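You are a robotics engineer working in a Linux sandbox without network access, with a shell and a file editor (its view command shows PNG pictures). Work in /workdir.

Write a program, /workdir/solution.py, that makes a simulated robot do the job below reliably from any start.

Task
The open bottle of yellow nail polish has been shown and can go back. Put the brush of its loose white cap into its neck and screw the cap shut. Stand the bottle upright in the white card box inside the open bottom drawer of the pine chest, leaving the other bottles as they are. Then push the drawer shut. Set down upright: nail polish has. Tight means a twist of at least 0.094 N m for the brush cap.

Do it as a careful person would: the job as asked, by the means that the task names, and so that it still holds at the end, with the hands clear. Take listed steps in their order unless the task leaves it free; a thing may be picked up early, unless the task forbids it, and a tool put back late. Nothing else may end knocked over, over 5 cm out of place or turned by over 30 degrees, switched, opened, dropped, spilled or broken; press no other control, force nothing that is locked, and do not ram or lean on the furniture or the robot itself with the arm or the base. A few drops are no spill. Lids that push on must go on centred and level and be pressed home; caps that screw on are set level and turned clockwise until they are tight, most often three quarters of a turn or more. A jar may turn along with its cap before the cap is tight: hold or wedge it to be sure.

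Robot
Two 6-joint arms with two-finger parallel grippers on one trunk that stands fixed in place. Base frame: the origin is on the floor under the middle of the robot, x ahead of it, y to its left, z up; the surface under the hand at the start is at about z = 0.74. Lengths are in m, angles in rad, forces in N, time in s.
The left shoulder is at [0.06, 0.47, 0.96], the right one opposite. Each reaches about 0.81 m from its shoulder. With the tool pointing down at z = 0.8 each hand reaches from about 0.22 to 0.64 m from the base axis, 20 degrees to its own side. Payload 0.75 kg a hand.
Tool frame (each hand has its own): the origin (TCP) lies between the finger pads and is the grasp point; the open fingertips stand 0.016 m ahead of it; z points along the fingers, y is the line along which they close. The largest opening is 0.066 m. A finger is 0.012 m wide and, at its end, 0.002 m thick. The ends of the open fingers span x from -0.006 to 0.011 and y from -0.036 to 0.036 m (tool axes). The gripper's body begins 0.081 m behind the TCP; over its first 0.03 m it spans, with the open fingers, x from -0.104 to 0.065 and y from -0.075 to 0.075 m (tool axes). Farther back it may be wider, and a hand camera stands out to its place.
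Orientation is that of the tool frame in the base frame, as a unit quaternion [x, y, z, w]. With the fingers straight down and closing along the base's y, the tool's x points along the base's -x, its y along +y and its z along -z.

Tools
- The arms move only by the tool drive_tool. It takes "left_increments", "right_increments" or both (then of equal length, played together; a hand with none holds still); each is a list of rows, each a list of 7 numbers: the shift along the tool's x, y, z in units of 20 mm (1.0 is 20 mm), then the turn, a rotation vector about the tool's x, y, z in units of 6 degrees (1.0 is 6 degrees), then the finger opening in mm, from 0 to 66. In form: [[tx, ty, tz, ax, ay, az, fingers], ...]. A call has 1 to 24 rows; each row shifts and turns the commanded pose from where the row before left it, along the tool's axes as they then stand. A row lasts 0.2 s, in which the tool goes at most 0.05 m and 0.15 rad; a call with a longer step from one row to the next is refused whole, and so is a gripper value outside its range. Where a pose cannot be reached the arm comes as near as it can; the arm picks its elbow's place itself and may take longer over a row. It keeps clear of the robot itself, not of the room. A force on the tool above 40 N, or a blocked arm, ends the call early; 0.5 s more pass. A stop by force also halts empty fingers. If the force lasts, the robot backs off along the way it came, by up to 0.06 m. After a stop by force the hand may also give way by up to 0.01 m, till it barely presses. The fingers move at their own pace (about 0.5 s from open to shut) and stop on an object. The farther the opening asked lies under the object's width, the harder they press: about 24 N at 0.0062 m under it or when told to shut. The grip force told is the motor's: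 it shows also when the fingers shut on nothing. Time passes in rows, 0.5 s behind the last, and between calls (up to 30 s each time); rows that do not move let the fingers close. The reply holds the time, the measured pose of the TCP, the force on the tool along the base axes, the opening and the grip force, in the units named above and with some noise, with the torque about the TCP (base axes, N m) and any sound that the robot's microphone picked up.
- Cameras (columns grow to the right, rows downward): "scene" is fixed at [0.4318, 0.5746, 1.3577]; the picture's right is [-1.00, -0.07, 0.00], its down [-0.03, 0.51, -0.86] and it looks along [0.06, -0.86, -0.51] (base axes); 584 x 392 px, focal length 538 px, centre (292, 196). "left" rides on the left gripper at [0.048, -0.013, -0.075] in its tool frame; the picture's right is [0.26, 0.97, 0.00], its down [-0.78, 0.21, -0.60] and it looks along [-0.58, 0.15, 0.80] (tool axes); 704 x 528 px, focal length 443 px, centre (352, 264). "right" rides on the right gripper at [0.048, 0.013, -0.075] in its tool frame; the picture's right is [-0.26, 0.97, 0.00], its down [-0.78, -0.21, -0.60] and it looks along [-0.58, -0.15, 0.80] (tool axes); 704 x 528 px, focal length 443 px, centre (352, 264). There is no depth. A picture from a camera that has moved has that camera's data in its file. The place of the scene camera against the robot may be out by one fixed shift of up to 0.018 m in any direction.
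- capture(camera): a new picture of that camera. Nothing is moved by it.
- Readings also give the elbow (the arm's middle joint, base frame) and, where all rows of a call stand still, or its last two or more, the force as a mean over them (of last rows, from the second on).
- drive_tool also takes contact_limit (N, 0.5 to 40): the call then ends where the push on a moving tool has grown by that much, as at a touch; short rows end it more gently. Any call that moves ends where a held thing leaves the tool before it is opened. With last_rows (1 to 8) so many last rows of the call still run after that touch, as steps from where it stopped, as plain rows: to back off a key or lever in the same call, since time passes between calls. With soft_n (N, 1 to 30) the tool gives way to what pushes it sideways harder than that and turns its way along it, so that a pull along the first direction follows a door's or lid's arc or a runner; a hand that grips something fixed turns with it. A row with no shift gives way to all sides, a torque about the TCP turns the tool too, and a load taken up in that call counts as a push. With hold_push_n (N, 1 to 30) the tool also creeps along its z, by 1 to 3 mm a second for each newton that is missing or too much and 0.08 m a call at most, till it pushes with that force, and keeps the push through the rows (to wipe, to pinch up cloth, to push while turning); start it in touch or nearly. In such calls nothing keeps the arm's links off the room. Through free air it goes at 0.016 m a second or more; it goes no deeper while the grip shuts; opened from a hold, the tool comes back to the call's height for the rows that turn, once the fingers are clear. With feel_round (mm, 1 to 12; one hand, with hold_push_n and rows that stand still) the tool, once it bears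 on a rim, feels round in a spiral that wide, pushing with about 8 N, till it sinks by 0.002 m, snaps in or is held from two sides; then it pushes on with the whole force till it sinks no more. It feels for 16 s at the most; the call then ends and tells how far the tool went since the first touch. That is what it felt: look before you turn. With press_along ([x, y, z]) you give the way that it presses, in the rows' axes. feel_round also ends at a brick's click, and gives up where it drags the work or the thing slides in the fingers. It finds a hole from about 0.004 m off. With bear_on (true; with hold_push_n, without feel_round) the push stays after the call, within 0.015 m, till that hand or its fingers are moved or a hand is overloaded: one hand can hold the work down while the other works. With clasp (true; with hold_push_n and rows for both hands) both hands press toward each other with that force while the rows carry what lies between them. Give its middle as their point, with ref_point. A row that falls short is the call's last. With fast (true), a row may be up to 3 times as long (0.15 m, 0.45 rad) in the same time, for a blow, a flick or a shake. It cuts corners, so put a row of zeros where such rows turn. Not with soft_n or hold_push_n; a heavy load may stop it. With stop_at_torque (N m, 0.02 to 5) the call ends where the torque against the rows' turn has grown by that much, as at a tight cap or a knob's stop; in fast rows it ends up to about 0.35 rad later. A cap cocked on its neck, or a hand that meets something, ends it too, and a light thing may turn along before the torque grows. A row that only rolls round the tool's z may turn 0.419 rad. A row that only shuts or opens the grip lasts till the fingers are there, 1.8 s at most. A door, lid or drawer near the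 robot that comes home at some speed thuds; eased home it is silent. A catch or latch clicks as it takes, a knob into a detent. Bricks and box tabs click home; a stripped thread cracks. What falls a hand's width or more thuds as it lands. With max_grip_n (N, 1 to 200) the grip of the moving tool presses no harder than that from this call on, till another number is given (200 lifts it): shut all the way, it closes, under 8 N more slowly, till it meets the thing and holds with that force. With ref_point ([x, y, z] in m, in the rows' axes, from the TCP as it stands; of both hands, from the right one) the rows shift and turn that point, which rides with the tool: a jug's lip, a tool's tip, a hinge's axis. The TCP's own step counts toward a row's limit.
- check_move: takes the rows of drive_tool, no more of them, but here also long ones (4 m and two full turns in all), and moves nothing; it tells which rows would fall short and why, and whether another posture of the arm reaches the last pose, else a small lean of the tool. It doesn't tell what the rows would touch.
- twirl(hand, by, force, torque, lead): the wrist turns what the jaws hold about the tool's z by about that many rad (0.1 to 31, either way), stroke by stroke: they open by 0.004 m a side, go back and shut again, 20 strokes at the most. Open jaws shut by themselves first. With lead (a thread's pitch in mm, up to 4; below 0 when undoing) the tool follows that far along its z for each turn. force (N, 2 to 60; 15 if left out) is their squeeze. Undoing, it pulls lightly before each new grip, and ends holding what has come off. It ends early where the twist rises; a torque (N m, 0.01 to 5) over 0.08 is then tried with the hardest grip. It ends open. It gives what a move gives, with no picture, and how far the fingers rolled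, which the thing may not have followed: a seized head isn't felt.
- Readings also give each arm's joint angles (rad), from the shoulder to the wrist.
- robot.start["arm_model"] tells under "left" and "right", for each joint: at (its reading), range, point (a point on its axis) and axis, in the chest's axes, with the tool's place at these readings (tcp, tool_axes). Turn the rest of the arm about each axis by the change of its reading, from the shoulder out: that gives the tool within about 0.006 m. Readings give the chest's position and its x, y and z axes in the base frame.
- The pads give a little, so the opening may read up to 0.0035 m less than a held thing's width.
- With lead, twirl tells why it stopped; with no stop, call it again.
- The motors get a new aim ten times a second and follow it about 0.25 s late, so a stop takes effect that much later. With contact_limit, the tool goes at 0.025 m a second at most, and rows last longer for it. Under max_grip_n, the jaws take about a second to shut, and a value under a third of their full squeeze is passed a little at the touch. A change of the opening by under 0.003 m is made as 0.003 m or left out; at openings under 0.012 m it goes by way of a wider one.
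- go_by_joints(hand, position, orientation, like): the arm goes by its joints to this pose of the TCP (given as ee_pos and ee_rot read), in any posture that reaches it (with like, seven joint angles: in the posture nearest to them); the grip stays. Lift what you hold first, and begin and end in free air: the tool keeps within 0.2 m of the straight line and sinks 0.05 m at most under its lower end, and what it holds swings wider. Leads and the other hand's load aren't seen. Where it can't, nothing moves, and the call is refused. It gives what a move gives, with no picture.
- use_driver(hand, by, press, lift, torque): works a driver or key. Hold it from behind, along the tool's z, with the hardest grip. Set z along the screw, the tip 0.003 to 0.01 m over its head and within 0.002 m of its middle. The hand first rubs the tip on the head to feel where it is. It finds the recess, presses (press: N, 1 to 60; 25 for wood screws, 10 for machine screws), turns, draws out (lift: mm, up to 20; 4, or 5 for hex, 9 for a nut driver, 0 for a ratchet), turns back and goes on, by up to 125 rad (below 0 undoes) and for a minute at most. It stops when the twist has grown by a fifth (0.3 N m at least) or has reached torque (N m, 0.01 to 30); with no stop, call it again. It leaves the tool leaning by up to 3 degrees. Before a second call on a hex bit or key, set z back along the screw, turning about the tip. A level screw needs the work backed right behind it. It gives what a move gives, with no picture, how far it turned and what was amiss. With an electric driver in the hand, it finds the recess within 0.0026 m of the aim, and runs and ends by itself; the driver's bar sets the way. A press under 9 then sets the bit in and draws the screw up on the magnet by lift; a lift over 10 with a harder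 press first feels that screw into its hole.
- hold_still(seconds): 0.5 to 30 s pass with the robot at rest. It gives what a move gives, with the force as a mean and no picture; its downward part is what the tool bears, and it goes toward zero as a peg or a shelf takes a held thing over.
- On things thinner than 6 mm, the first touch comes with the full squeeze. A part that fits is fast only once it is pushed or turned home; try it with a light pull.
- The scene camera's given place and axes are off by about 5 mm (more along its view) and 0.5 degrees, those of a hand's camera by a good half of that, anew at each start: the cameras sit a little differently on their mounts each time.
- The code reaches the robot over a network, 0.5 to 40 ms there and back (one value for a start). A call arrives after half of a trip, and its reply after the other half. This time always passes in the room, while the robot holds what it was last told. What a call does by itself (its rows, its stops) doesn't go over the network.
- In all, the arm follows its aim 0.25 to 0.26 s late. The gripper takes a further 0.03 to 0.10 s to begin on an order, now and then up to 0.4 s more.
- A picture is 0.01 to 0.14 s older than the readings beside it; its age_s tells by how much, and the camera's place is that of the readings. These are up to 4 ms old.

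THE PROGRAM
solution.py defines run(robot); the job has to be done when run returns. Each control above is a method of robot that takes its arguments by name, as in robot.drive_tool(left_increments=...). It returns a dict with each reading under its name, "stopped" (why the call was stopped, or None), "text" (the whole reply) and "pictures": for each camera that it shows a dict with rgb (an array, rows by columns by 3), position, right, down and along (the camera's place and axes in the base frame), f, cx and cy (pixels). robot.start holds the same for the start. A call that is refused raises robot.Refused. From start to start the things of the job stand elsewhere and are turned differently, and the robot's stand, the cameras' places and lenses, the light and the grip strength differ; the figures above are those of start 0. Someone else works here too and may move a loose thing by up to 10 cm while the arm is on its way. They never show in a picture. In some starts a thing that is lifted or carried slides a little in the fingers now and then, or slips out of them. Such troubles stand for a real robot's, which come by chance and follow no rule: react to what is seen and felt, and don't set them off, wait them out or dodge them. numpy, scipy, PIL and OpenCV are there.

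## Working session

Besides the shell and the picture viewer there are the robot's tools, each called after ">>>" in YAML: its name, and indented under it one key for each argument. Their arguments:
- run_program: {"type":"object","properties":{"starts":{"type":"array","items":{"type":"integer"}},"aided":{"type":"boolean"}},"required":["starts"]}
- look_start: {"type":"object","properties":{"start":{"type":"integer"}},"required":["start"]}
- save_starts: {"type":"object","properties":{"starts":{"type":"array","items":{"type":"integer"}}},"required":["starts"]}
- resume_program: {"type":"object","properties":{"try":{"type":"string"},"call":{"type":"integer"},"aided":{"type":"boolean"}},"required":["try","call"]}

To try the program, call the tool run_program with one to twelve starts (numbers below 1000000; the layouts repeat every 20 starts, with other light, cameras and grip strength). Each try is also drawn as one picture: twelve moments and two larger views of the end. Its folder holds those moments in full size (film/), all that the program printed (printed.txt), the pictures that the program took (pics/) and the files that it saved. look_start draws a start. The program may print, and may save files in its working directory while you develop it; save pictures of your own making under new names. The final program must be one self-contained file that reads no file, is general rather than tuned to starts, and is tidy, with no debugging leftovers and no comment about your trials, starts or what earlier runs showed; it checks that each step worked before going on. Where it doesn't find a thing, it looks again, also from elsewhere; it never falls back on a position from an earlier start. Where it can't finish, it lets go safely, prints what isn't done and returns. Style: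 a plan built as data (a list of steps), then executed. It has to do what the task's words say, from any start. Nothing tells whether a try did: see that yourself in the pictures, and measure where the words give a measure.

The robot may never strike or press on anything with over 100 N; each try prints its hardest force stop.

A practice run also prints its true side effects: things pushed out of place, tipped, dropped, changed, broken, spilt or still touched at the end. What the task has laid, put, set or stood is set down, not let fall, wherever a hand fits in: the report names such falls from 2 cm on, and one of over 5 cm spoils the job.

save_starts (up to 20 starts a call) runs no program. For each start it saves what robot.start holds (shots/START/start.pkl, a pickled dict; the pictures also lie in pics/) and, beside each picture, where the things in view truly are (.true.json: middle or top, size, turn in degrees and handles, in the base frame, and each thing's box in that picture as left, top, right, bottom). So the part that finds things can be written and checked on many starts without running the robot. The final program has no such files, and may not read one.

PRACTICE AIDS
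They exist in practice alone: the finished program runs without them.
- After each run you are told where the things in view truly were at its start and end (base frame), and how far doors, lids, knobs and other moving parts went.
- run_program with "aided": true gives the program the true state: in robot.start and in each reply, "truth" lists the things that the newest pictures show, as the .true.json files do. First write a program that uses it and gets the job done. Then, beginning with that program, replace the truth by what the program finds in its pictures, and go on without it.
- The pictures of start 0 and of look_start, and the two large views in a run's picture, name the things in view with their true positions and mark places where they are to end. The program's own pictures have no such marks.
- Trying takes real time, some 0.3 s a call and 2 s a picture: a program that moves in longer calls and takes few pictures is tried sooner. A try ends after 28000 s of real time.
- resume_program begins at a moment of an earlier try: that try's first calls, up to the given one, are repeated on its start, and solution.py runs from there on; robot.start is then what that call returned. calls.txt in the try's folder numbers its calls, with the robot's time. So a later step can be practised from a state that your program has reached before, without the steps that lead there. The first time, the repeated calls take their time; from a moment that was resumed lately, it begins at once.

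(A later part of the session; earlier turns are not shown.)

```bash
cd /workdir; cut -c1-200 runs/020_start7/dev.txt | sed -n '1,400p' | awk 'NR>4' | cut -c1-170
```

```text
   <lambda> 0.91 [ 297.2 -170.8 1048.8] rel [ 0.5  2.9 -1.7] lean 168.0 yaw -90
== 1 find the drawer: call 10 t 14.0
 look 2 call 13 r [ 390.4 -329.5 1098. ] yaw 90 w 65.9 skew [0. 0. 0.] F [9.7 6.4 7.8] Tz -0.09 | B[277 -81 765] y40.0 t0
   front 0.95 [ 481.3 -240.8  928. ] rel [-120.1  -91.4  149.2] lean 2.4 yaw -1
 look 3 call 16 r [ 405.3 -376.9 1060. ] yaw 90 w 65.9 skew [-2.2  1.   0. ] F [ 3.5  0.3 -0.3] Tz 0.04 | B[277 -81 765] y40.0 t0
   front 0.96 [ 481.5 -249.3  925.2] rel [-127.5  -76.9  134.6] lean 0.4 yaw -2
 look 4 call 19 r [ 410.3 -227.1 1063. ] yaw 90 w 65.9 skew [-1.9  1.2  0. ] F [-5.  -2.2 -4. ] Tz -0.04 | B[277 -81 765] y40.0 t0
   front 0.95 [ 474.1 -245.7  924.5] rel [ 17.8 -64.9 138.2] lean 0.7 yaw -2
== 2 find a place in the card box: call 19 t 23.7
 look 5 call 22 r [ 529.9 -314.5 1040.8] yaw 90 w 65.9 skew [-2.2  0.5  2.1] F [-20.9  -8.2  -9.6] Tz 0.02 | B[277 -81 765] y40.0 t0
   box 0.73 [ 537.6 -189.4  833.2] rel [-136.    -7.2  200.7] lean 0.1 yaw -2
== 3 find the bottle and its cap: call 22 t 26.8
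 look 6 call 25 r [ 300.1 -170.2 1049. ] yaw 90 w 65.9 skew [-2.2  0.5  2.1] F [-1.  -2.2 -1.3] Tz 0.00 | B[277 -81 765] y40.0 t0 C[330   0 769] y-90.0 t0
   cap 0.51 [435.4  -1.5 779.6] rel [-220.1 -135.8  229. ] lean 1.9 yaw 0
   cap 0.49 [497.7  52.1 800.9] rel [-268.3 -198.   197. ] lean 0.3 yaw 1
   cap 0.96 [321.5  -1.2 806.1] rel [-214.9  -21.8  203.4] lean 0.7 yaw 0
   bottle 0.61 [270.2 -71.5 730.1] rel [-161.4   29.1  292.3] lean 2.8 yaw 38
   bottle 0.43 [434.4  51.1 735.2] rel [-280.7 -134.9  261.7] lean 1.0 yaw 0
 look 7 call 28 r [ 268.5 -120.6 1014.2] yaw 34 w 65.9 skew [-2.2  0.5  2.1] F [ 0.8  2.1 -3. ] Tz 0.00 | B[277 -81 765] y40.0 t0 C[330   0 769] y-90.0 t0
   cap 0.49 [408.5  -7.5 809.4] rel [-201.8   15.5  182.6] lean 1.6 yaw 0
   cap 0.48 [421.4  45.5 790.9] rel [-244.2   52.1  196.1] lean 0.8 yaw 0
   cap 0.99 [320.4  -1.  806.4] rel [-133.5   70.6  193.3] lean 0.5 yaw -0
   cap 0.46 [ 464.2 -286.6  797.1] rel [ -92.7 -246.3  209. ] lean 1.6 yaw 0
   cap 0.65 [553.8 153.2 794.4] rel [-412.7   66.3  173. ] lean 1.1 yaw 0
   bottle 0.91 [270.3 -76.7 736.1] rel [-58.2  36.7 273. ] lean 1.9 yaw 40
   bottle 0.37 [433.4  48.5 738.2] rel [-261.8   48.   247.2] lean 0.4 yaw 79
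== 4 pick up the cap: call 28 t 35.8
 look 8 call 32 r [323.1   4.2 862.6] yaw 61 w 44.1 skew [-2.2  0.5  2.1] F [ 4.3  7.6 -0.2] Tz 0.02 | B[277 -81 765] y40.0 t0 C[330   0 769] y-90.0 t0
   cap 0.99 [325.3   2.3 803.2] rel [ 0.6 -2.9 59.4] lean 0.5 yaw -0
  settle 0 [1.3 1.2 2.9] -> [1.3 1.2 2.9] [ -3   3 -35  -4 -15   1  -2   3  -4   2  -3   2]
 look 9 call 35 r [324.6   1.  830.4] yaw 61 w 44.1 skew [-2.4  0.1  2.1] F [-4.6 -7.3 -0.7] Tz 0.00 | B[277 -81 765] y40.0 t0 C[330   0 769] y-90.0 t0
   cap 0.99 [326.1   1.8 802. ] rel [-1.5 -0.9 28.4] lean 0.2 yaw -0
  settle 7 [0.7 0.4 2.4] -> [-0.1  0.4  0.9] [ -3   4 -35  -6 -13  -3  -2   3  -3  -3  -3   2]
 look 10 call 45 r [325.8   1.4 791.1] yaw 61 w 44.1 skew [-2.5  0.2  2.1] F [ 1.7  2.6 -1. ] Tz -0.02 | B[277 -81 765] y40.0 t0 C[330   0 769] y-90.0 t0
   cap 0.94 [327.    2.1 800.4] rel [-1.2 -0.7 -9.3] lean 0.6 yaw -0
  settle 8 [ 1.1  0.7 -0.7] -> [ 0.3  0.2 -1. ] [ -2   5 -35  -6 -12   1  -1   3  -3   2  -3   3]
 look 11 call 55 r [326.5   1.9 791.5] yaw 61 w 44.1 skew [-2.2 -0.2  2.1] F [ -5.3 -10.4  -0.2] Tz 0.00 | B[277 -81 765] y40.0 t0 C[330   0 769] y-90.0 t0
   cap 0.94 [326.9   2.4 800.5] rel [-0.7 -0.1 -9. ] lean 0.1 yaw -0
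 look 12 call 59 r [325.5   2.2 857.3] yaw 61 w 16.7 skew [-2.1 -0.1  2.1] F [ 4.   6.4 -3.3] Tz 0.04 | B[277 -81 765] y40.0 t0 C[329   0 835] y-90.0 t1
   cap 0.89 [325.7   2.9 866.1] rel [-0.7  0.2 -8.8] lean 0.7 yaw -0
== 5 put the brush into the neck: call 59 t 73.7
 look 13 call 63 r [270.1 -76.7 867.1] yaw 62 w 16.7 skew [-2.1 -0.1  2.1] F [4.2 6.  1. ] Tz 0.00 | B[277 -81 765] y40.0 t0 C[274 -79 845] y-89.0 t0
   cap 0.86 [270.3 -76.  875.9] rel [-0.7  0.2 -8.8] lean 0.2 yaw 1
   bottle 0.94 [274.  -77.6 741.1] rel [ -0.6  -4.1 126. ] lean 0.1 yaw 39
  settle 0 [0.4 0.4 0.6] -> [0.4 0.4 0.6] [ -1   6 -44  -7 -10   2  -1   3  -6   1  -2   3]
 look 14 call 66 r [273.4 -78.5 857.8] yaw 62 w 16.7 skew [-2.1 -0.1  2.1] F [-0.8 -3.2 -3.1] Tz 0.04 | B[277 -81 765] y40.0 t0 C[277 -80 835] y-89.0 t0
   cap 0.83 [273.4 -77.9 866.8] rel [-0.6  0.2 -9. ] lean 0.1 yaw 1
   bottle 0.94 [274.2 -77.7 741.1] rel [ -0.4  -0.6 116.7] lean 0.1 yaw 39
  settle 11 [ 1.  -0.9 -1. ] -> [ 0.3 -0.2 -1.2] [ -3   5 -44  -6 -10   3  -4   3  -3   4  -2   3]
 look 15 call 80 r [273.8 -78.2 845.2] yaw 62 w 16.7 skew [-2.1 -0.1  2.1] F [ 4.9  8.5 -0.6] Tz -0.03 | B[277 -81 765] y40.0 t0 C[277 -80 823] y-89.0 t0
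   cap 0.81 [273.9 -77.6 854.1] rel [-0.7  0.2 -8.9] lean 0.2 yaw 1
   bottle 0.87 [274.4 -77.6 741.2] rel [  0.3  -0.7 104. ] lean 0.1 yaw 39
  settle 5 [ 0.4  0.9 -0.2] -> [-0.2  0.2  0.8] [ -3   2 -44  -6 -10   3  -4   3  -2   2  -2   3]
 look 16 call 88 r [274.4 -78.6 833.4] yaw 61 w 16.7 skew [-2.1 -0.1  2.1] F [ 6.3 11.8 -0.9] Tz -0.02 | B[277 -81 765] y40.0 t0 C[278 -80 811] y-89.0 t1
   cap 0.87 [274.5 -78.  842.2] rel [-0.7  0.2 -8.8] lean 0.4 yaw 0
   bottle 0.89 [274.2 -77.7 741.8] rel [ 0.7  0.5 91.6] lean 0.2 yaw 39
  settle 2 [-0.1  1.7 -0.5] -> [-0.2  0.2 -0. ] [ -3   2 -44  -3 -10   3  -4   3  -2   2  -2   3]
 look 17 call 93 r [274.2 -78.7 820.9] yaw 61 w 16.7 skew [-2.1 -0.1  2.1] F [ 5.1 10.8 -0.8] Tz -0.03 | B[277 -80 765] y40.0 t0 C[277 -80 798] y-89.0 t1
   cap 0.87 [274.2 -78.2 829.8] rel [-0.6  0.2 -8.9] lean 0.6 yaw 0
   bottle 0.85 [274.9 -77.2 742.1] rel [-0.2  0.2 78.8] lean 0.2 yaw 40
  settle 7 [0.3 1.  0.8] -> [0.1 0.3 0.6] [ -2   4 -44  -4 -14   3  -4   2  -4   2  -2   3]
 look 18 call 103 r [274.7 -78.1 813.6] yaw 61 w 16.7 skew [-2.1 -0.1  2.1] F [ 4.1  7.8 -1.6] Tz -0.02 | B[277 -80 765] y40.0 t0 C[278 -80 791] y-89.0 t0
   cap 0.93 [274.8 -77.5 822.6] rel [-0.6  0.2 -8.9] lean 0.2 yaw 0
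   bottle 0.79 [274.9 -77.1 742. ] rel [-0.2  0.2 71.6] lean 0.1 yaw 40
 look 19 call 107 r [274.9 -77.8 804. ] yaw 61 w 43.7 skew [-2.1 -0.1  2.1] F [-0.4 -0.2 -1.6] Tz -0.03 | B[277 -79 765] y41.0 t0 C[277 -79 781] y-89.0 t0
   cap 0.92 [274.1 -76.9 812.6] rel [-0.5  1.1 -8.6] lean 0.2 yaw 0
   bottle 0.79 [274.9 -76.  742.4] rel [-1.   0.9 61.6] lean 0.2 yaw 41
== 6 make room around the bottle: call 107 t 131.9
== 7 screw the cap down: call 107 t 131.9
  settle 2 [-0.6 -1.4  0.3] -> [-0.1  0.   0.1] [ -3   4 -44  -5 -14   3  -4   2  -2   5  -2   3]
 look 20 call 113 r [274.3 -76.8 802.6] yaw -138 w 43.7 skew [-2.1 -0.1  2.1] F [-1.8 -2.  -1.4] Tz -0.03 | B[277 -79 765] y41.0 t0 C[277 -79 781] y-89.0 t0
   cap 0.94 [275.3 -75.7 812.3] rel [ 1.4 -0.1 -9.7] lean 0.0 yaw -0
  settle 2 [ 1.   1.1 -0.3] -> [-0.2 -0.2 -0.4] [ -4   4 -44  -5 -14   3  -4   2   1   6  -2   3]
 look 21 call 117 r [275.5 -75.5 802.7] yaw -138 w 43.7 skew [-2.1 -0.1  2.1] F [ 1.   0.7 -1.5] Tz -0.01 | B[277 -79 765] y41.0 t0 C[277 -79 781] y-89.0 t0
   cap 0.95 [275.2 -75.6 812.3] rel [-0.2 -0.2 -9.6] lean 0.1 yaw -0
  roll lag 10 Tz 0.13 w 16.7 [ 2.6  5.3 11.6] B[278 -81 765] y33.0 t0 C[278 -81 780] y111.0 t0
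 look 22 call 122 r [274.8 -78.9 801.4] yaw 62 w 16.7 skew [-2.1 -0.1  2.1] F [ 2.8  4.2 11. ] Tz 0.12 | B[278 -81 765] y33.0 t0 C[278 -81 780] y111.0 t0
   cap 0.87 [274.7 -78.7 811.3] rel [-0.1  0.2 -9.9] lean 0.3 yaw -160
   bottle 0.85 [275.5 -77.5 741.7] rel [-1.6  0.3 59.7] lean 0.8 yaw -147
  roll lag 11 Tz 0.04 w 16.7 [0.8 1.4 9.9] B[277 -85 765] y15.0 t0 C[277 -85 779] y-49.0 t0
 look 23 call 126 r [274.4 -80.4 800.3] yaw -99 w 16.7 skew [-2.1 -0.1  2.1] F [1.6 1.4 9. ] Tz 0.00 | B[277 -85 765] y15.0 t0 C[277 -85 779] y-50.0 t0
   cap 0.85 [274.5 -80.7 809.9] rel [-0.4  0.2 -9.6] lean 0.3 yaw 39
   bottle 0.89 [274.1 -82.3 741.6] rel [-1.4 -0.1 58.7] lean 0.8 yaw 104
== 8 lift the bottle: call 127 t 162.4
 look 24 call 130 r [274.5 -82.  813.5] yaw -99 w 16.7 skew [-2.1 -0.1  2.1] F [ 4.7  8.1 -1.9] Tz -0.06 | B[277 -86 778] y15.0 t1 C[277 -86 792] y-50.0 t1
   cap 0.85 [274.6 -82.3 823.1] rel [-0.4  0.2 -9.6] lean 0.7 yaw 39
   bottle 0.92 [274.1 -84.4 754.6] rel [-1.5  0.  58.9] lean 1.2 yaw 104
  settle 0 [1.2 0.  0.2] -> [1.2 0.  0.2] [ -4   4 -44  -7 -12   3  -4   2   1   3  -1   3]
 look 25 call 135 r [299.    0.1 950. ] yaw 158 w 16.7 skew [-2.1 -0.1  2.1] F [ -7.2 -12.7  -5.8] Tz 0.01 | B[301  -3 914] y-89.0 t0 C[301  -3 929] y-154.0 t0
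   cap 0.91 [298.7  -0.  960. ] rel [ -0.2   0.2 -10. ] lean 0.1 yaw -64
   bottle 0.88 [297.4   0.6 890.8] rel [-1.6 -0.  59.2] lean 0.5 yaw -0
== 9 hold the bottle with the left hand: call 135 t 178.0
  settle 1 [ 0.4 -0.5  5.3] -> [ 1.  -0.   0.8] [ -4   3 -33   1 -13   7  -6   5  -5   4  -4   5]
 look 26 call 140 l [296.4  96.6 932.1] yaw 90 w 65.9 skew [0. 0. 0.] F [0.1 1.1 1.1] Tz 0.02 | B[302  -3 915] y-89.0 t0 C[302  -3 930] y-154.0 t0
   bottle 0.85 [314.7   3.1 899.7] rel [-33.1 -18.8  93.1] lean 2.6 yaw 3
  settle 0 [ 0.2 -0.3  2.2] -> [ 0.2 -0.3  2.2] [ -4   4 -33   0 -13   7  -6   7  -5   2  -4   5]
 look 27 call 143 l [314.2  51.  915.2] yaw 90 w 65.9 skew [2.6 0.2 0. ] F [ 2.8 -3.5 -3.2] Tz 0.20 | B[302  -3 915] y-89.0 t0 C[302  -3 929] y-154.0 t0
   bottle 0.80 [313.    1.8 896.6] rel [-18.1   1.1  49.3] lean 2.1 yaw 2
  settle 1 [ 0.  -0.5  2.5] -> [ 0.1 -0.6  0.4] [ -4   4 -33  -2 -18   7  -6   8  -4   1  -4   3]
== 10 tighten the cap: call 146 t 195.5
  roll lag 8 Tz 0.06 w 16.7 [10.7 19.   8.3] B[303  -4 914] y-90.0 t0 C[303  -4 928] y-159.0 t0
  roll lag 10 Tz 0.06 w 16.7 [ 9.3 18.   6.5] B[303  -4 914] y-90.0 t0 C[303  -4 928] y-165.0 t0
  roll lag 6 Tz 0.06 w 16.7 [10.5 18.5  7.8] B[303  -3 914] y-90.0 t0 C[303  -3 928] y-171.0 t0
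  roll lag 4 Tz 0.06 w 16.7 [10.2 18.2  6.9] B[303  -3 914] y-90.0 t0 C[303  -3 928] y-177.0 t0
  roll lag 11 Tz 0.08 w 16.7 [5.6 9.6 2. ] B[303  -3 914] y-90.0 t0 C[303  -3 928] y178.0 t0
  roll lag 10 Tz 0.03 w 16.7 [ 8.  12.5  4.8] B[303  -3 914] y-90.0 t0 C[303  -3 928] y172.0 t0
  roll lag 9 Tz 0.07 w 16.7 [ 5.1 11.6  4.2] B[303  -3 914] y-90.0 t0 C[303  -3 927] y166.0 t0
  roll lag 10 Tz 0.04 w 16.7 [-0.5  1.5 -0.3] B[303  -3 914] y-90.0 t0 C[303  -3 927] y161.0 t0
  roll lag 9 Tz 0.05 w 16.7 [5.1 9.6 1.3] B[303  -3 914] y-90.0 t0 C[303  -3 927] y155.0 t0
  roll lag 7 Tz 0.05 w 16.7 [ 2.   3.9 -0.2] B[303  -3 914] y-90.0 t0 C[303  -3 928] y149.0 t0
  roll lag 7 Tz 0.07 w 16.7 [1.8 3.2 0.5] B[303  -3 914] y-90.0 t0 C[303  -3 928] y144.0 t0
  roll lag 8 Tz 0.06 w 16.7 [ 7.3 13.8  4.9] B[303  -3 914] y-90.0 t0 C[303  -3 928] y138.0 t0
  roll lag 10 Tz 0.06 w 16.7 [1.3 4.  1. ] B[303  -3 914] y-90.0 t0 C[303  -3 927] y132.0 t0
  roll lag 13 Tz 0.08 w 16.7 [ 0.6  2.6 -0.3] B[303  -3 914] y-90.0 t0 C[303  -3 927] y127.0 t0
  roll lag 8 Tz 0.04 w 16.7 [ 1.   2.5 -0.5] B[303  -3 914] y-90.0 t0 C[303  -3 928] y121.0 t0
  roll lag 9 Tz 0.03 w 16.7 [ -6.8 -11.4  -5.8] B[303  -3 914] y-90.0 t0 C[303  -3 928] y115.0 t0
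  roll lag 6 Tz 0.02 w 16.7 [-1.9 -4.5 -2.3] B[303  -4 914] y-90.0 t0 C[303  -3 928] y109.0 t0
  roll lag 7 Tz 0.05 w 16.7 [-2.3 -5.3 -2.9] B[303  -4 914] y-90.0 t0 C[303  -3 928] y103.0 t0
  roll lag 7 Tz 0.05 w 16.7 [4.4 9.3 2.6] B[303  -4 914] y-90.0 t0 C[303  -3 928] y98.0 t0
  roll lag 12 Tz 0.06 w 16.7 [ 1.9  3.8 -0.7] B[303  -4 914] y-90.0 t0 C[303  -4 928] y92.0 t0
  roll lag 8 Tz 0.08 w 16.7 [3.2 7.3 1.9] B[303  -4 914] y-90.0 t0 C[303  -4 928] y86.0 t0
  roll lag 17 Tz 0.04 w 16.7 [0.9 3.3 1. ] B[303  -4 914] y-90.0 t0 C[303  -4 928] y81.0 t0
  roll lag 13 Tz 0.10 w 16.7 [-0.2  0.7 -1. ] B[303  -4 914] y-90.0 t0 C[303  -4 928] y75.0 t0
  roll lag 13 Tz 0.10 w 16.7 [1.4 2.8 0.7] B[303  -4 914] y-90.0 t0 C[303  -4 928] y70.0 t0
  roll lag 19 Tz 0.17 w 16.7 [0.6 3.4 0.8] B[303  -4 915] y-90.0 t0 C[303  -4 928] y64.0 t0
  roll lag 24 Tz 0.21 w 16.7 [0.8 3.9 0.6] B[303  -4 915] y-90.0 t0 C[303  -4 928] y59.0 t0
  roll lag 22 Tz 0.26 w 16.7 [-0.2 -1.4 -1.4] B[303  -4 915] y-90.0 t0 C[303  -4 928] y53.0 t0
  roll lag 26 Tz 0.28 w 16.7 [-5.4 -9.9 -3.8] B[303  -4 915] y-91.0 t0 C[303  -4 928] y49.0 t0
== 11 take the bottle back: call 174 t 226.6
 look 28 call 177 r [298.3  -0.3 949.1] yaw -2 w 43.9 skew [-2.1 -0.1  2.1] F [-0.8 -0.5 -0.6] Tz 0.04 | B[303  -4 915] y-91.0 t0 C[303  -4 928] y49.0 t0
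   cap 0.87 [298.2   0.1 958.9] rel [ 0.1  0.4 -9.8] lean 0.2 yaw -64
  settle 4 [0.1 1.5 3.4] -> [ 0.   0.2 -0.2] [ -4   5 -44  -7 -23   3  -4   2   1   6   0   7]
 look 29 call 185 r [298.2  -0.2 949.2] yaw -180 w 43.9 skew [-2.1 -0.1  2.1] F [-1.8 -2.9 -3.2] Tz -0.03 | B[303  -4 915] y-91.0 t0 C[303  -4 928] y49.0 t0
   cap 0.88 [300.4  -0.3 958.8] rel [ 2.2  0.1 -9.6] lean 0.6 yaw -64
  settle 2 [ 2.2 -0.1 -0.4] -> [-0.2  0.4  0. ] [ -3   5 -44  -7 -23   3  -4   2   0   6   0   7]
 look 30 call 189 r [300.6  -0.7 948.9] yaw -179 w 43.9 skew [-2.1 -0.1  2.1] F [-2.3 -2.  -3.1] Tz -0.04 | B[303  -4 915] y-91.0 t0 C[303  -4 928] y49.0 t0
   cap 0.86 [300.4  -0.4 959. ] rel [ -0.2  -0.4 -10.1] lean 0.5 yaw -64
 look 31 call 196 r [300.8  -0.5 951.6] yaw -179 w 16.7 skew [-2.1 -0.1  2.1] F [-2.5 -5.  -0.2] Tz -0.02 | B[303  -3 917] y-91.0 t2 C[303  -4 930] y49.0 t2
   cap 0.94 [300.7  -1.3 961. ] rel [-0.1  0.7 -9.4] lean 2.0 yaw -64
   bottle 0.75 [299.1   1.  894. ] rel [-1.5 -1.1 57.6] lean 2.0 yaw -1
== 12 stand the bottle in the card box: call 196 t 258.1
  settle 4 [-2.2 -0.9  5.4] -> [-0.4 -0.4 -2.2] [ -2   5 -44 -14 -14  15  -4   2  -7   3   2   7]
 look 32 call 204 r [ 538.5 -178.6 1019.3] yaw -179 w 16.7 skew [-2.1 -0.1  2.1] F [11.8  6.9  7.1] Tz 0.04 | B[ 539 -179  983] y-91.0 t5 C[ 538 -180  996] y50.0 t5
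   cap 0.92 [ 537.9 -179.7 1028.6] rel [-0.1  0.7 -9.3] lean 5.3 yaw -63
   box 0.51 [ 538.1 -189.3  834.3] rel [-11.4  19.9 183.9] lean 0.1 yaw -2
  settle 0 [-0.   0.3  1.5] -> [-0.   0.3  1.5] [ -2   5 -44 -18 -14  18  -4   2  -9   3   2   7]
 look 33 call 207 r [ 538.6 -179.2  947.9] yaw -179 w 16.7 skew [-2.1 -0.1  2.1] F [-17.5 -10.8  -7.4] Tz -0.01 | B[ 537 -181  912] y-91.0 t2 C[ 537 -181  926] y50.0 t2
   cap 0.90 [ 538.5 -179.9  957.1] rel [-0.2  0.6 -9.2] lean 1.6 yaw -63
   box 0.47 [ 536.9 -188.8  835. ] rel [ -1.2  10.  112.9] lean 0.1 yaw -2
  settle 2 [ 0.5 -0.5  5.5] -> [ 0.7 -0.5 -1.2] [ -2   5 -44 -18 -10  23  -4   2 -11   3   2   7]
 look 34 call 212 r [ 538.  -178.6  904.7] yaw -179 w 16.7 skew [-2.1 -0.1  2.1] F [-3.3 -2.8 -0.1] Tz 0.02 | B[ 537 -180  869] y-90.0 t2 C[ 537 -181  882] y50.0 t2
   cap 0.87 [ 538.  -179.3  914. ] rel [-0.1  0.7 -9.3] lean 1.8 yaw -64
   box 0.46 [ 536.4 -190.5  835.7] rel [-1.  12.3 69. ] lean 0.1 yaw -3
  settle 0 [ 0.6 -0.   1.5] -> [ 0.6 -0.   1.5] [ -2   5 -44 -18 -10  23  -4   2 -11   3   2   7]
 look 35 call 215 r [ 538.1 -179.1  867.2] yaw -179 w 16.7 skew [-2.1 -0.1  2.1] F [-16.8  -9.9  -3.4] Tz -0.02 | 
   cap 0.79 [ 538.  -179.8  876.6] rel [-0.1  0.6 -9.4] lean 1.6 yaw -63
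 look 36 call 220 r [ 537.4 -177.7  908.6] yaw -178 w 29.6 skew [-2.1 -0.1  2.1] F [-7.6 -5.9 -6.7] Tz 0.04 | 
   cap 0.94 [ 538.5 -178.7  872.5] rel [ 1.3  0.3 36.1] lean 0.8 yaw -0
== 13 push the drawer shut: call 221 t 299.4
  settle 1 [-0.9 -1.9 -6.5] -> [ 0.5 -0.9 -0.7] [ -2   5 -43 -12 -10  20  -2   5 -10   1  -2   5]
 look 37 call 229 r [ 431.3 -308.4  880.9] yaw 1 w 0.0 skew [-2.1 -0.1  2.1] F [ 5.4  4.4 -5.5] Tz -0.01 | 
  8 [ 8.1 -0.1  3.2] [-8.4 -4.8  6.9]
  16 [16.7  0.9  4.3] [-8.9 -5.   6.8]
  24 [24.5  0.9  4.3] [-8.2 -4.9  6.9]
  32 [30.1  0.4  3.7] [-21.9  -7.8   9.6]
  40 [37.9  0.7  3.3] [-20.4  -7.4   8.8]
  48 [46.3  0.5  3.2] [-21.   -7.9   8.4]
  56 [54.9  0.8  3.2] [-21.   -7.9   9.9]
  64 [62.4  0.6  3. ] [-20.6  -6.8   8.4]
  72 [70.6  0.5  3.1] [-21.6  -7.5   9.5]
  80 [79.8  1.3  2.2] [-21.7  -6.7   9.2]
  88 [86.1  1.3  2.5] [-23.   -7.2   8.3]
  96 [94.2  1.5  2.4] [-22.7  -8.4   8.9]
  104 [103.5   1.4   2. ] [-22.7  -7.5   8.3]
  112 [110.1   1.6   2. ] [-22.7  -7.3   8.6]
  120 [119.5   1.8   1.6] [-22.3  -7.6   9. ]
  128 [127.3   1.9   1.4] [-22.7  -6.9   8.3]
  136 [135.2   2.2   1.1] [-22.6  -7.5   8.8]
  144 [143.7   3.5   0.2] [-23.1  -7.8   7.6]
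  152 [151.6   3.5   0.3] [-23.1  -7.5   8.7]
  160 [159.8   3.3  -0. ] [-24.1  -8.9   8.1]
  168 [167.8   3.7   0.2] [-23.6  -7.3   8.1]
  176 [175.9   3.5   0.1] [-23.8  -7.6   9.1]
  184 [183.9   4.   -0.3] [-25.   -8.6   7.8]
  192 [192.2   4.2  -0.6] [-23.7  -6.7  10.3]
  200 [200.    4.5  -0.9] [-24.5  -8.6   8.7]
  208 [208.5   4.3  -1. ] [-25.3  -7.8   8. ]
  216 [217.2   4.6  -1. ] [-25.8  -8.    8. ]
  224 [225.    4.7  -1.2] [-25.5  -7.6   8. ]
  232 [233.3   4.8  -1.3] [-25.   -7.7   8.5]
  240 [241.5   5.3  -1.6] [-27.4  -8.5   8.5]
  248 [249.9   5.1  -1.6] [-26.7  -8.1   8.2]
  256 [258.    5.1  -1.8] [-26.8  -8.3   9.1]
  264 [266.6   5.4  -2.2] [-27.4  -9.5   7.3]
  272 [274.3   5.2  -2.1] [-27.2  -8.1   7.9]
STOP stopped in row 4 (right hand): the force on the tool passed its limit at 40 N (the readings are from after the stop); the commanded pose is now the measured one
SOUND heard: thud
CRASH in shut_drawer     ~~~~~~~~~~^^^^^^
  File "solution.py", line 446, in drive
    self.read(self.robot.drive_tool(**{f"{self.hand}_increments": increments}, **options))
    ~~~~~~~~~^^^^^^^^^^^^^^^^^^^^^^^^^^^^^^^^^^^^^^^^^^^^^^^^^^^^^^^^^^^^^^^^^^^^^^^^^^^^^
  File "solution.py", line 411, in read
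    raise Stopped(f"the {self.hand} hand was stopped: {reply['stopped']}")
<run_path>.Stopped: the right hand was stopped: stopped in row 4 (right hand): the force on the tool passed its limit at 40 N (the readings are from after the stop); the 

END call 264 t 363.2
```

View /workdir/runs/020_start7/film.png

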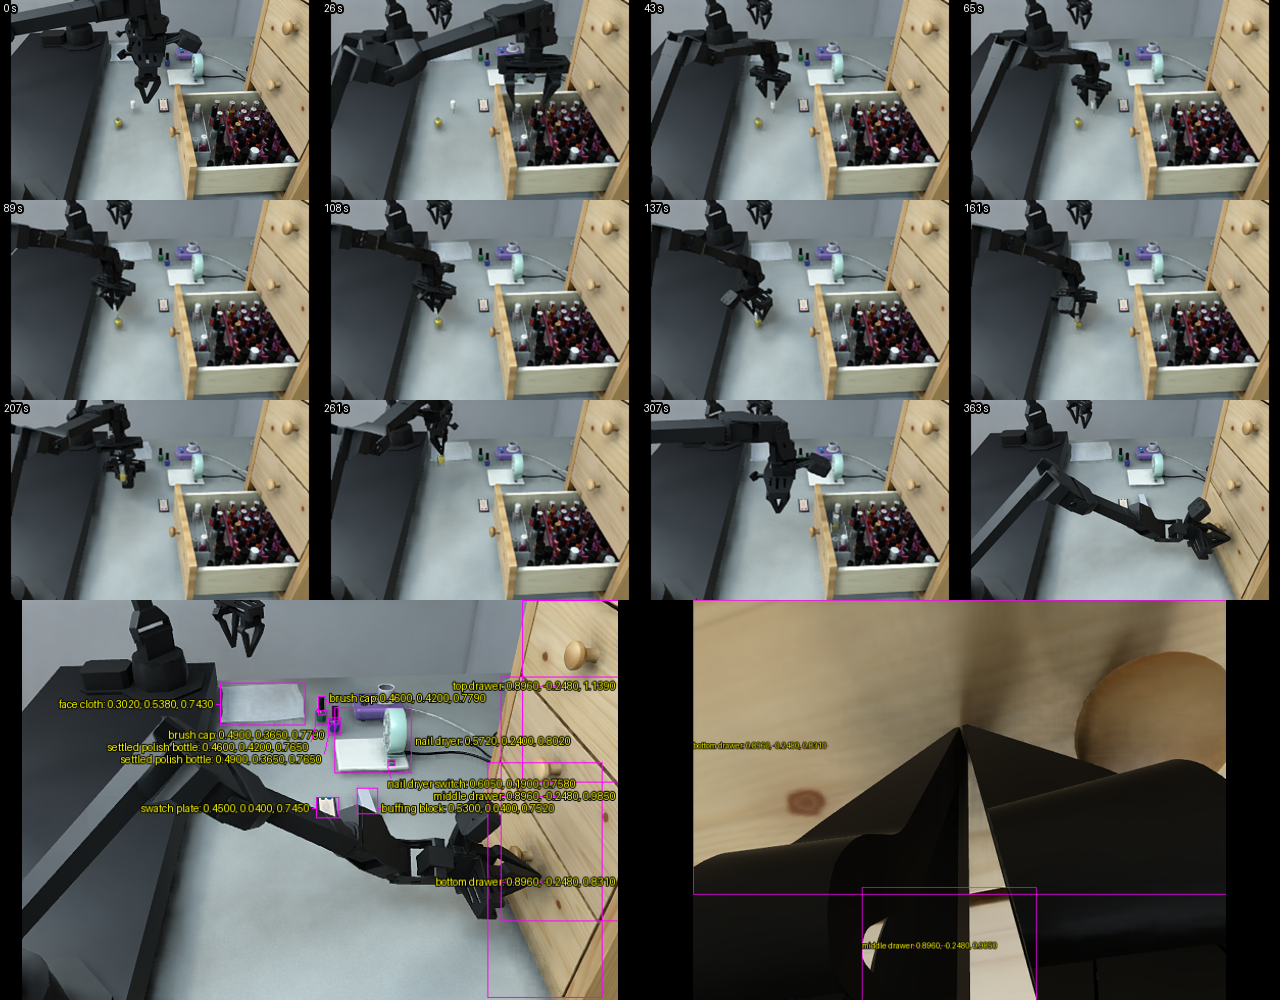

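```bash
cd /workdir && wc -l p*.py dev.py && cat p0_head.py p1_vision.py
```

```text
   97 p0_head.py
  118 p1_vision.py
  123 p2_things.py
  209 p3_arm.py
  165 p4_skills.py
  282 p5_steps.py
   72 dev.py
 1066 total
"""Cap the yellow nail polish, put it in the card box of the open drawer and shut the drawer.

Lengths are in mm and angles in rad, in the base frame as each arm reads it.
"""
import itertools
from collections import namedtuple

import cv2
import numpy as np
from scipy import ndimage
from scipy.spatial.transform import Rotation

UP = np.array([0.0, 0.0, 1.0])
TABLE = 740.0

Pose = namedtuple("Pose", "at axes")


class Trouble(Exception):
    """A step did not work out."""


# ---------------------------------------------------------------- geometry

def unit(vector):
    vector = np.asarray(vector, float)
    return vector / np.linalg.norm(vector, axis=-1, keepdims=True)


def turn(vector):
    return Rotation.from_rotvec(vector).as_matrix()


def rotvec(matrix):
    return Rotation.from_matrix(matrix).as_rotvec()


def upright(at, yaw=0.0):
    return Pose(np.array(at, float), turn(UP * yaw))


def down(yaw, pitch=0.0):
    """Tool axes with the fingers down; the side away from the camera faces `yaw`, and `pitch` tips the fingers that way."""
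    return turn(UP * yaw) @ turn([0, -pitch, 0]) @ np.diag([-1.0, 1.0, -1.0])


def place(pose, points):
    return pose.at + np.asarray(points, float) @ pose.axes.T


def local(pose, points):
    return (np.asarray(points, float) - pose.at) @ pose.axes


def compose(pose, inner):
    return Pose(place(pose, inner.at), pose.axes @ inner.axes)


def relative(pose, other):
    return Pose(local(pose, other.at), pose.axes.T @ other.axes)


def difference(pose, other):
    return np.r_[pose.at - other.at, rotvec(pose.axes @ other.axes.T)]


def righting(pose):
    """The least turn that makes a thing upright."""
    axis = np.cross(pose.axes[:, 2], UP)
    return turn(axis / np.sinc(np.radians(lean(pose)) / np.pi))


def heading(vector):
    return float(np.arctan2(vector[1], vector[0]))


def lean(pose):
    """Degrees by which a thing is off upright."""
    return float(np.degrees(np.arccos(np.clip(pose.axes[2, 2], -1, 1))))


def wrap(angle, period=2 * np.pi):
    return (angle + period / 2) % period - period / 2


def ring(radius, z, power=2.0, count=48):
    """A circle, or with a higher power a rounded square."""
    angle = np.linspace(0, 2 * np.pi, count, endpoint=False)
    flat = np.c_[np.cos(angle), np.sin(angle)]
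    flat /= (np.abs(flat) ** power).sum(1, keepdims=True) ** (1 / power)
    return np.c_[radius * flat, np.full(count, z)]


def block(*spans):
    return np.array(list(itertools.product(*spans)), float)


# ---------------------------------------------------------------- fitting outlines to pictures

ANY_EDGE, DARK_INSIDE, LIGHT_INSIDE, YELLOW_INSIDE, PINE_INSIDE = range(5)
Fit = namedtuple("Fit", "pose score")


class View:
    """A picture with its camera's pose."""

    def __init__(self, picture):
        self.rgb = cv2.GaussianBlur(picture["rgb"].astype(np.float32), (0, 0), 0.7)
        self.focal, self.centre = picture["f"], np.array([picture["cx"], picture["cy"]]) - 0.5
        axes = Rotation.from_matrix(np.c_[picture["right"], picture["down"], picture["along"]]).as_matrix()
        self.camera = Pose(np.array(picture["position"]) * 1000, axes)
        self.tool = None
        self.clear = np.zeros(self.rgb.shape[:2], np.uint8)
        self.clear[3:-3, 3:-3] = 1

    def pixels(self, points):
        seen = local(self.camera, points)
        return self.centre + self.focal * seen[..., :2] / np.maximum(seen[..., 2:], 1.0)

    def at_height(self, pixels, z):
        flat = (np.asarray(pixels, float) - self.centre) / self.focal
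        ray = np.concatenate([flat, np.ones_like(flat[..., :1])], -1) @ self.camera.axes.T
        return self.camera.at + ray * (z - self.camera.at[2]) / ray[..., 2:]

    def sample(self, pixels, image=None):
        grid = np.asarray(pixels, np.float32).reshape(len(pixels), -1, 2)
        values = cv2.remap(self.rgb if image is None else image, grid[..., 0], grid[..., 1], cv2.INTER_LINEAR,
                           borderMode=cv2.BORDER_REPLICATE)
        return values.reshape(*np.shape(pixels)[:-1], -1)

    def shows(self, pixels):
        return self.sample(pixels, self.clear)[..., 0] > 0

    def screen(self, points):
        """Mark the part of the picture that a convex thing hides."""
        hull = cv2.convexHull(np.round(self.pixels(points)).astype(np.int32))
        cv2.fillConvexPoly(self.clear, hull, 0)
        cv2.polylines(self.clear, [hull], True, 0, 6)

    def curve(self, points, count, kind=ANY_EDGE):
        """Marks along a line in space: points, normals in the picture (to the left of its way) and kind of edge."""
        points = np.asarray(points, float)
        steps = np.diff(self.pixels(points), axis=0)
        length = np.linalg.norm(steps, axis=1) + 1e-9
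        along = (np.arange(count) + 0.5) / count * length.sum()
        i = np.searchsorted(np.cumsum(length), along)
        part = 1 + (along - np.cumsum(length)[i]) / length[i]
        return (points[i] + part[:, None] * (points[i + 1] - points[i]),
                steps[i][:, ::-1] * [1, -1] / length[i, None], np.full(count, kind))

    def silhouette(self, cloud, count, kind=ANY_EDGE):
        hull = cv2.convexHull(self.pixels(cloud).astype(np.float32), returnPoints=False).ravel()
        return self.curve(cloud[np.r_[hull, hull[0]]], count, kind)


def joined(*marks):
    return tuple(np.concatenate(part) for part in zip(*marks))


def contrast(change, kinds):
    """How well a change of colour, from inside to outside, suits each kind of edge."""
    light = change.mean(-1)
    yellow = change[..., 2] - change[..., :2].mean(-1)
    pine = change[..., 2] - change[..., 0]
    return np.choose(kinds, [np.sqrt((change ** 2).mean(-1)), light, -light, yellow, pine]).clip(0)


def find_edges(view, pixels, normals, kinds, reach):
    """How far along its normal the edge of each mark lies, and how clear it is (0 to 1)."""
    way = np.arange(-reach - 1, reach + 1.01, 0.5)
    line = pixels[:, None] + way[:, None] * normals[:, None]
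    profile = sum(view.sample(line + aside * (normals[:, ::-1] * [1, -1])[:, None]) for aside in (-1, 0, 1)) / 3
    slope, way = contrast(profile[:, 2:] - profile[:, :-2], kinds[:, None]), way[2:-2]
    before, here, after = slope[:, :-2], slope[:, 1:-1], slope[:, 2:]
    peaks = here * ((here >= before) & (here >= after) & view.shows(line[:, 2:-2]))
    top = np.arange(len(pixels)), np.argmax(peaks * np.exp(-0.5 * (way / reach) ** 2), 1)
    bend = np.minimum(before[top] - 2 * here[top] + after[top], -1e-6)
    return way[top[1]] + 0.25 * np.clip((before[top] - after[top]) / bend, -1, 1), np.minimum(peaks[top] / 5, 1)


def refine(view, outline, guess, spread, reaches=(6, 4, 3, 2, 2)):
    """Fit a thing's outline to the picture. `spread` tells how far the guess may be off: in x, y, z and about them."""
    pose, stiff = guess, 1 / np.array(spread, float) ** 2
    for reach in reaches:
        points, normals, kinds = outline(view, pose)
        pixels, seen = view.pixels(points), local(view.camera, points)
        offset, weight = find_edges(view, pixels, normals, kinds, reach)
        grad = np.c_[normals, -(normals * seen[:, :2]).sum(1) / seen[:, 2]] * view.focal / seen[:, 2:] @ view.camera.axes.T
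        jac = np.c_[grad, np.cross(points - pose.at, grad)]
        gone, step = difference(pose, guess), np.zeros(6)
        for scale in np.geomspace(reach, max(0.4, reach / 6), 5):
            trust = weight / (1 + ((offset - jac @ step) / scale) ** 2)
            step = np.linalg.solve(jac.T * trust @ jac + np.diag(stiff), jac.T * trust @ offset - stiff * gone)
        pose = Pose(pose.at + step[:3], turn(step[3:]) @ pose.axes)
    shown = view.shows(pixels)
    return Fit(pose, float((weight * (abs(offset - jac @ step) < 1))[shown].sum() / max(shown.sum(), 0.3 * len(shown))))


def search(view, outline, poses, reach, step=2):
    """The one of these poses whose outline fits best, once it is shifted across the view by up to `reach` pixels."""
    shifts, soft = block(*[np.arange(-reach, reach + 0.1, step)] * 2), cv2.GaussianBlur(view.rgb, (0, 0), 0.6 * step)
    fits = []
    for pose in poses:
        points, normals, kinds = outline(view, pose)
        pixels = view.pixels(points) + shifts[:, None]
        change = view.sample(pixels + 0.75 * step * normals, soft) - view.sample(pixels - 0.75 * step * normals, soft)
        shown, strength = view.shows(pixels), contrast(change, kinds)
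        score = (strength / (strength + 10) * shown).sum(1) / np.maximum(shown.sum(1), 0.5 * len(points))
        shift = shifts[np.argmax(score)] * local(view.camera, points)[:, 2].mean() / view.focal
        fits.append(Fit(Pose(pose.at + view.camera.axes[:, :2] @ shift, pose.axes), score.max()))
    return best(fits).pose


def best(fits):
    return max(fits, key=lambda fit: fit.score, default=Fit(None, 0.0))
```

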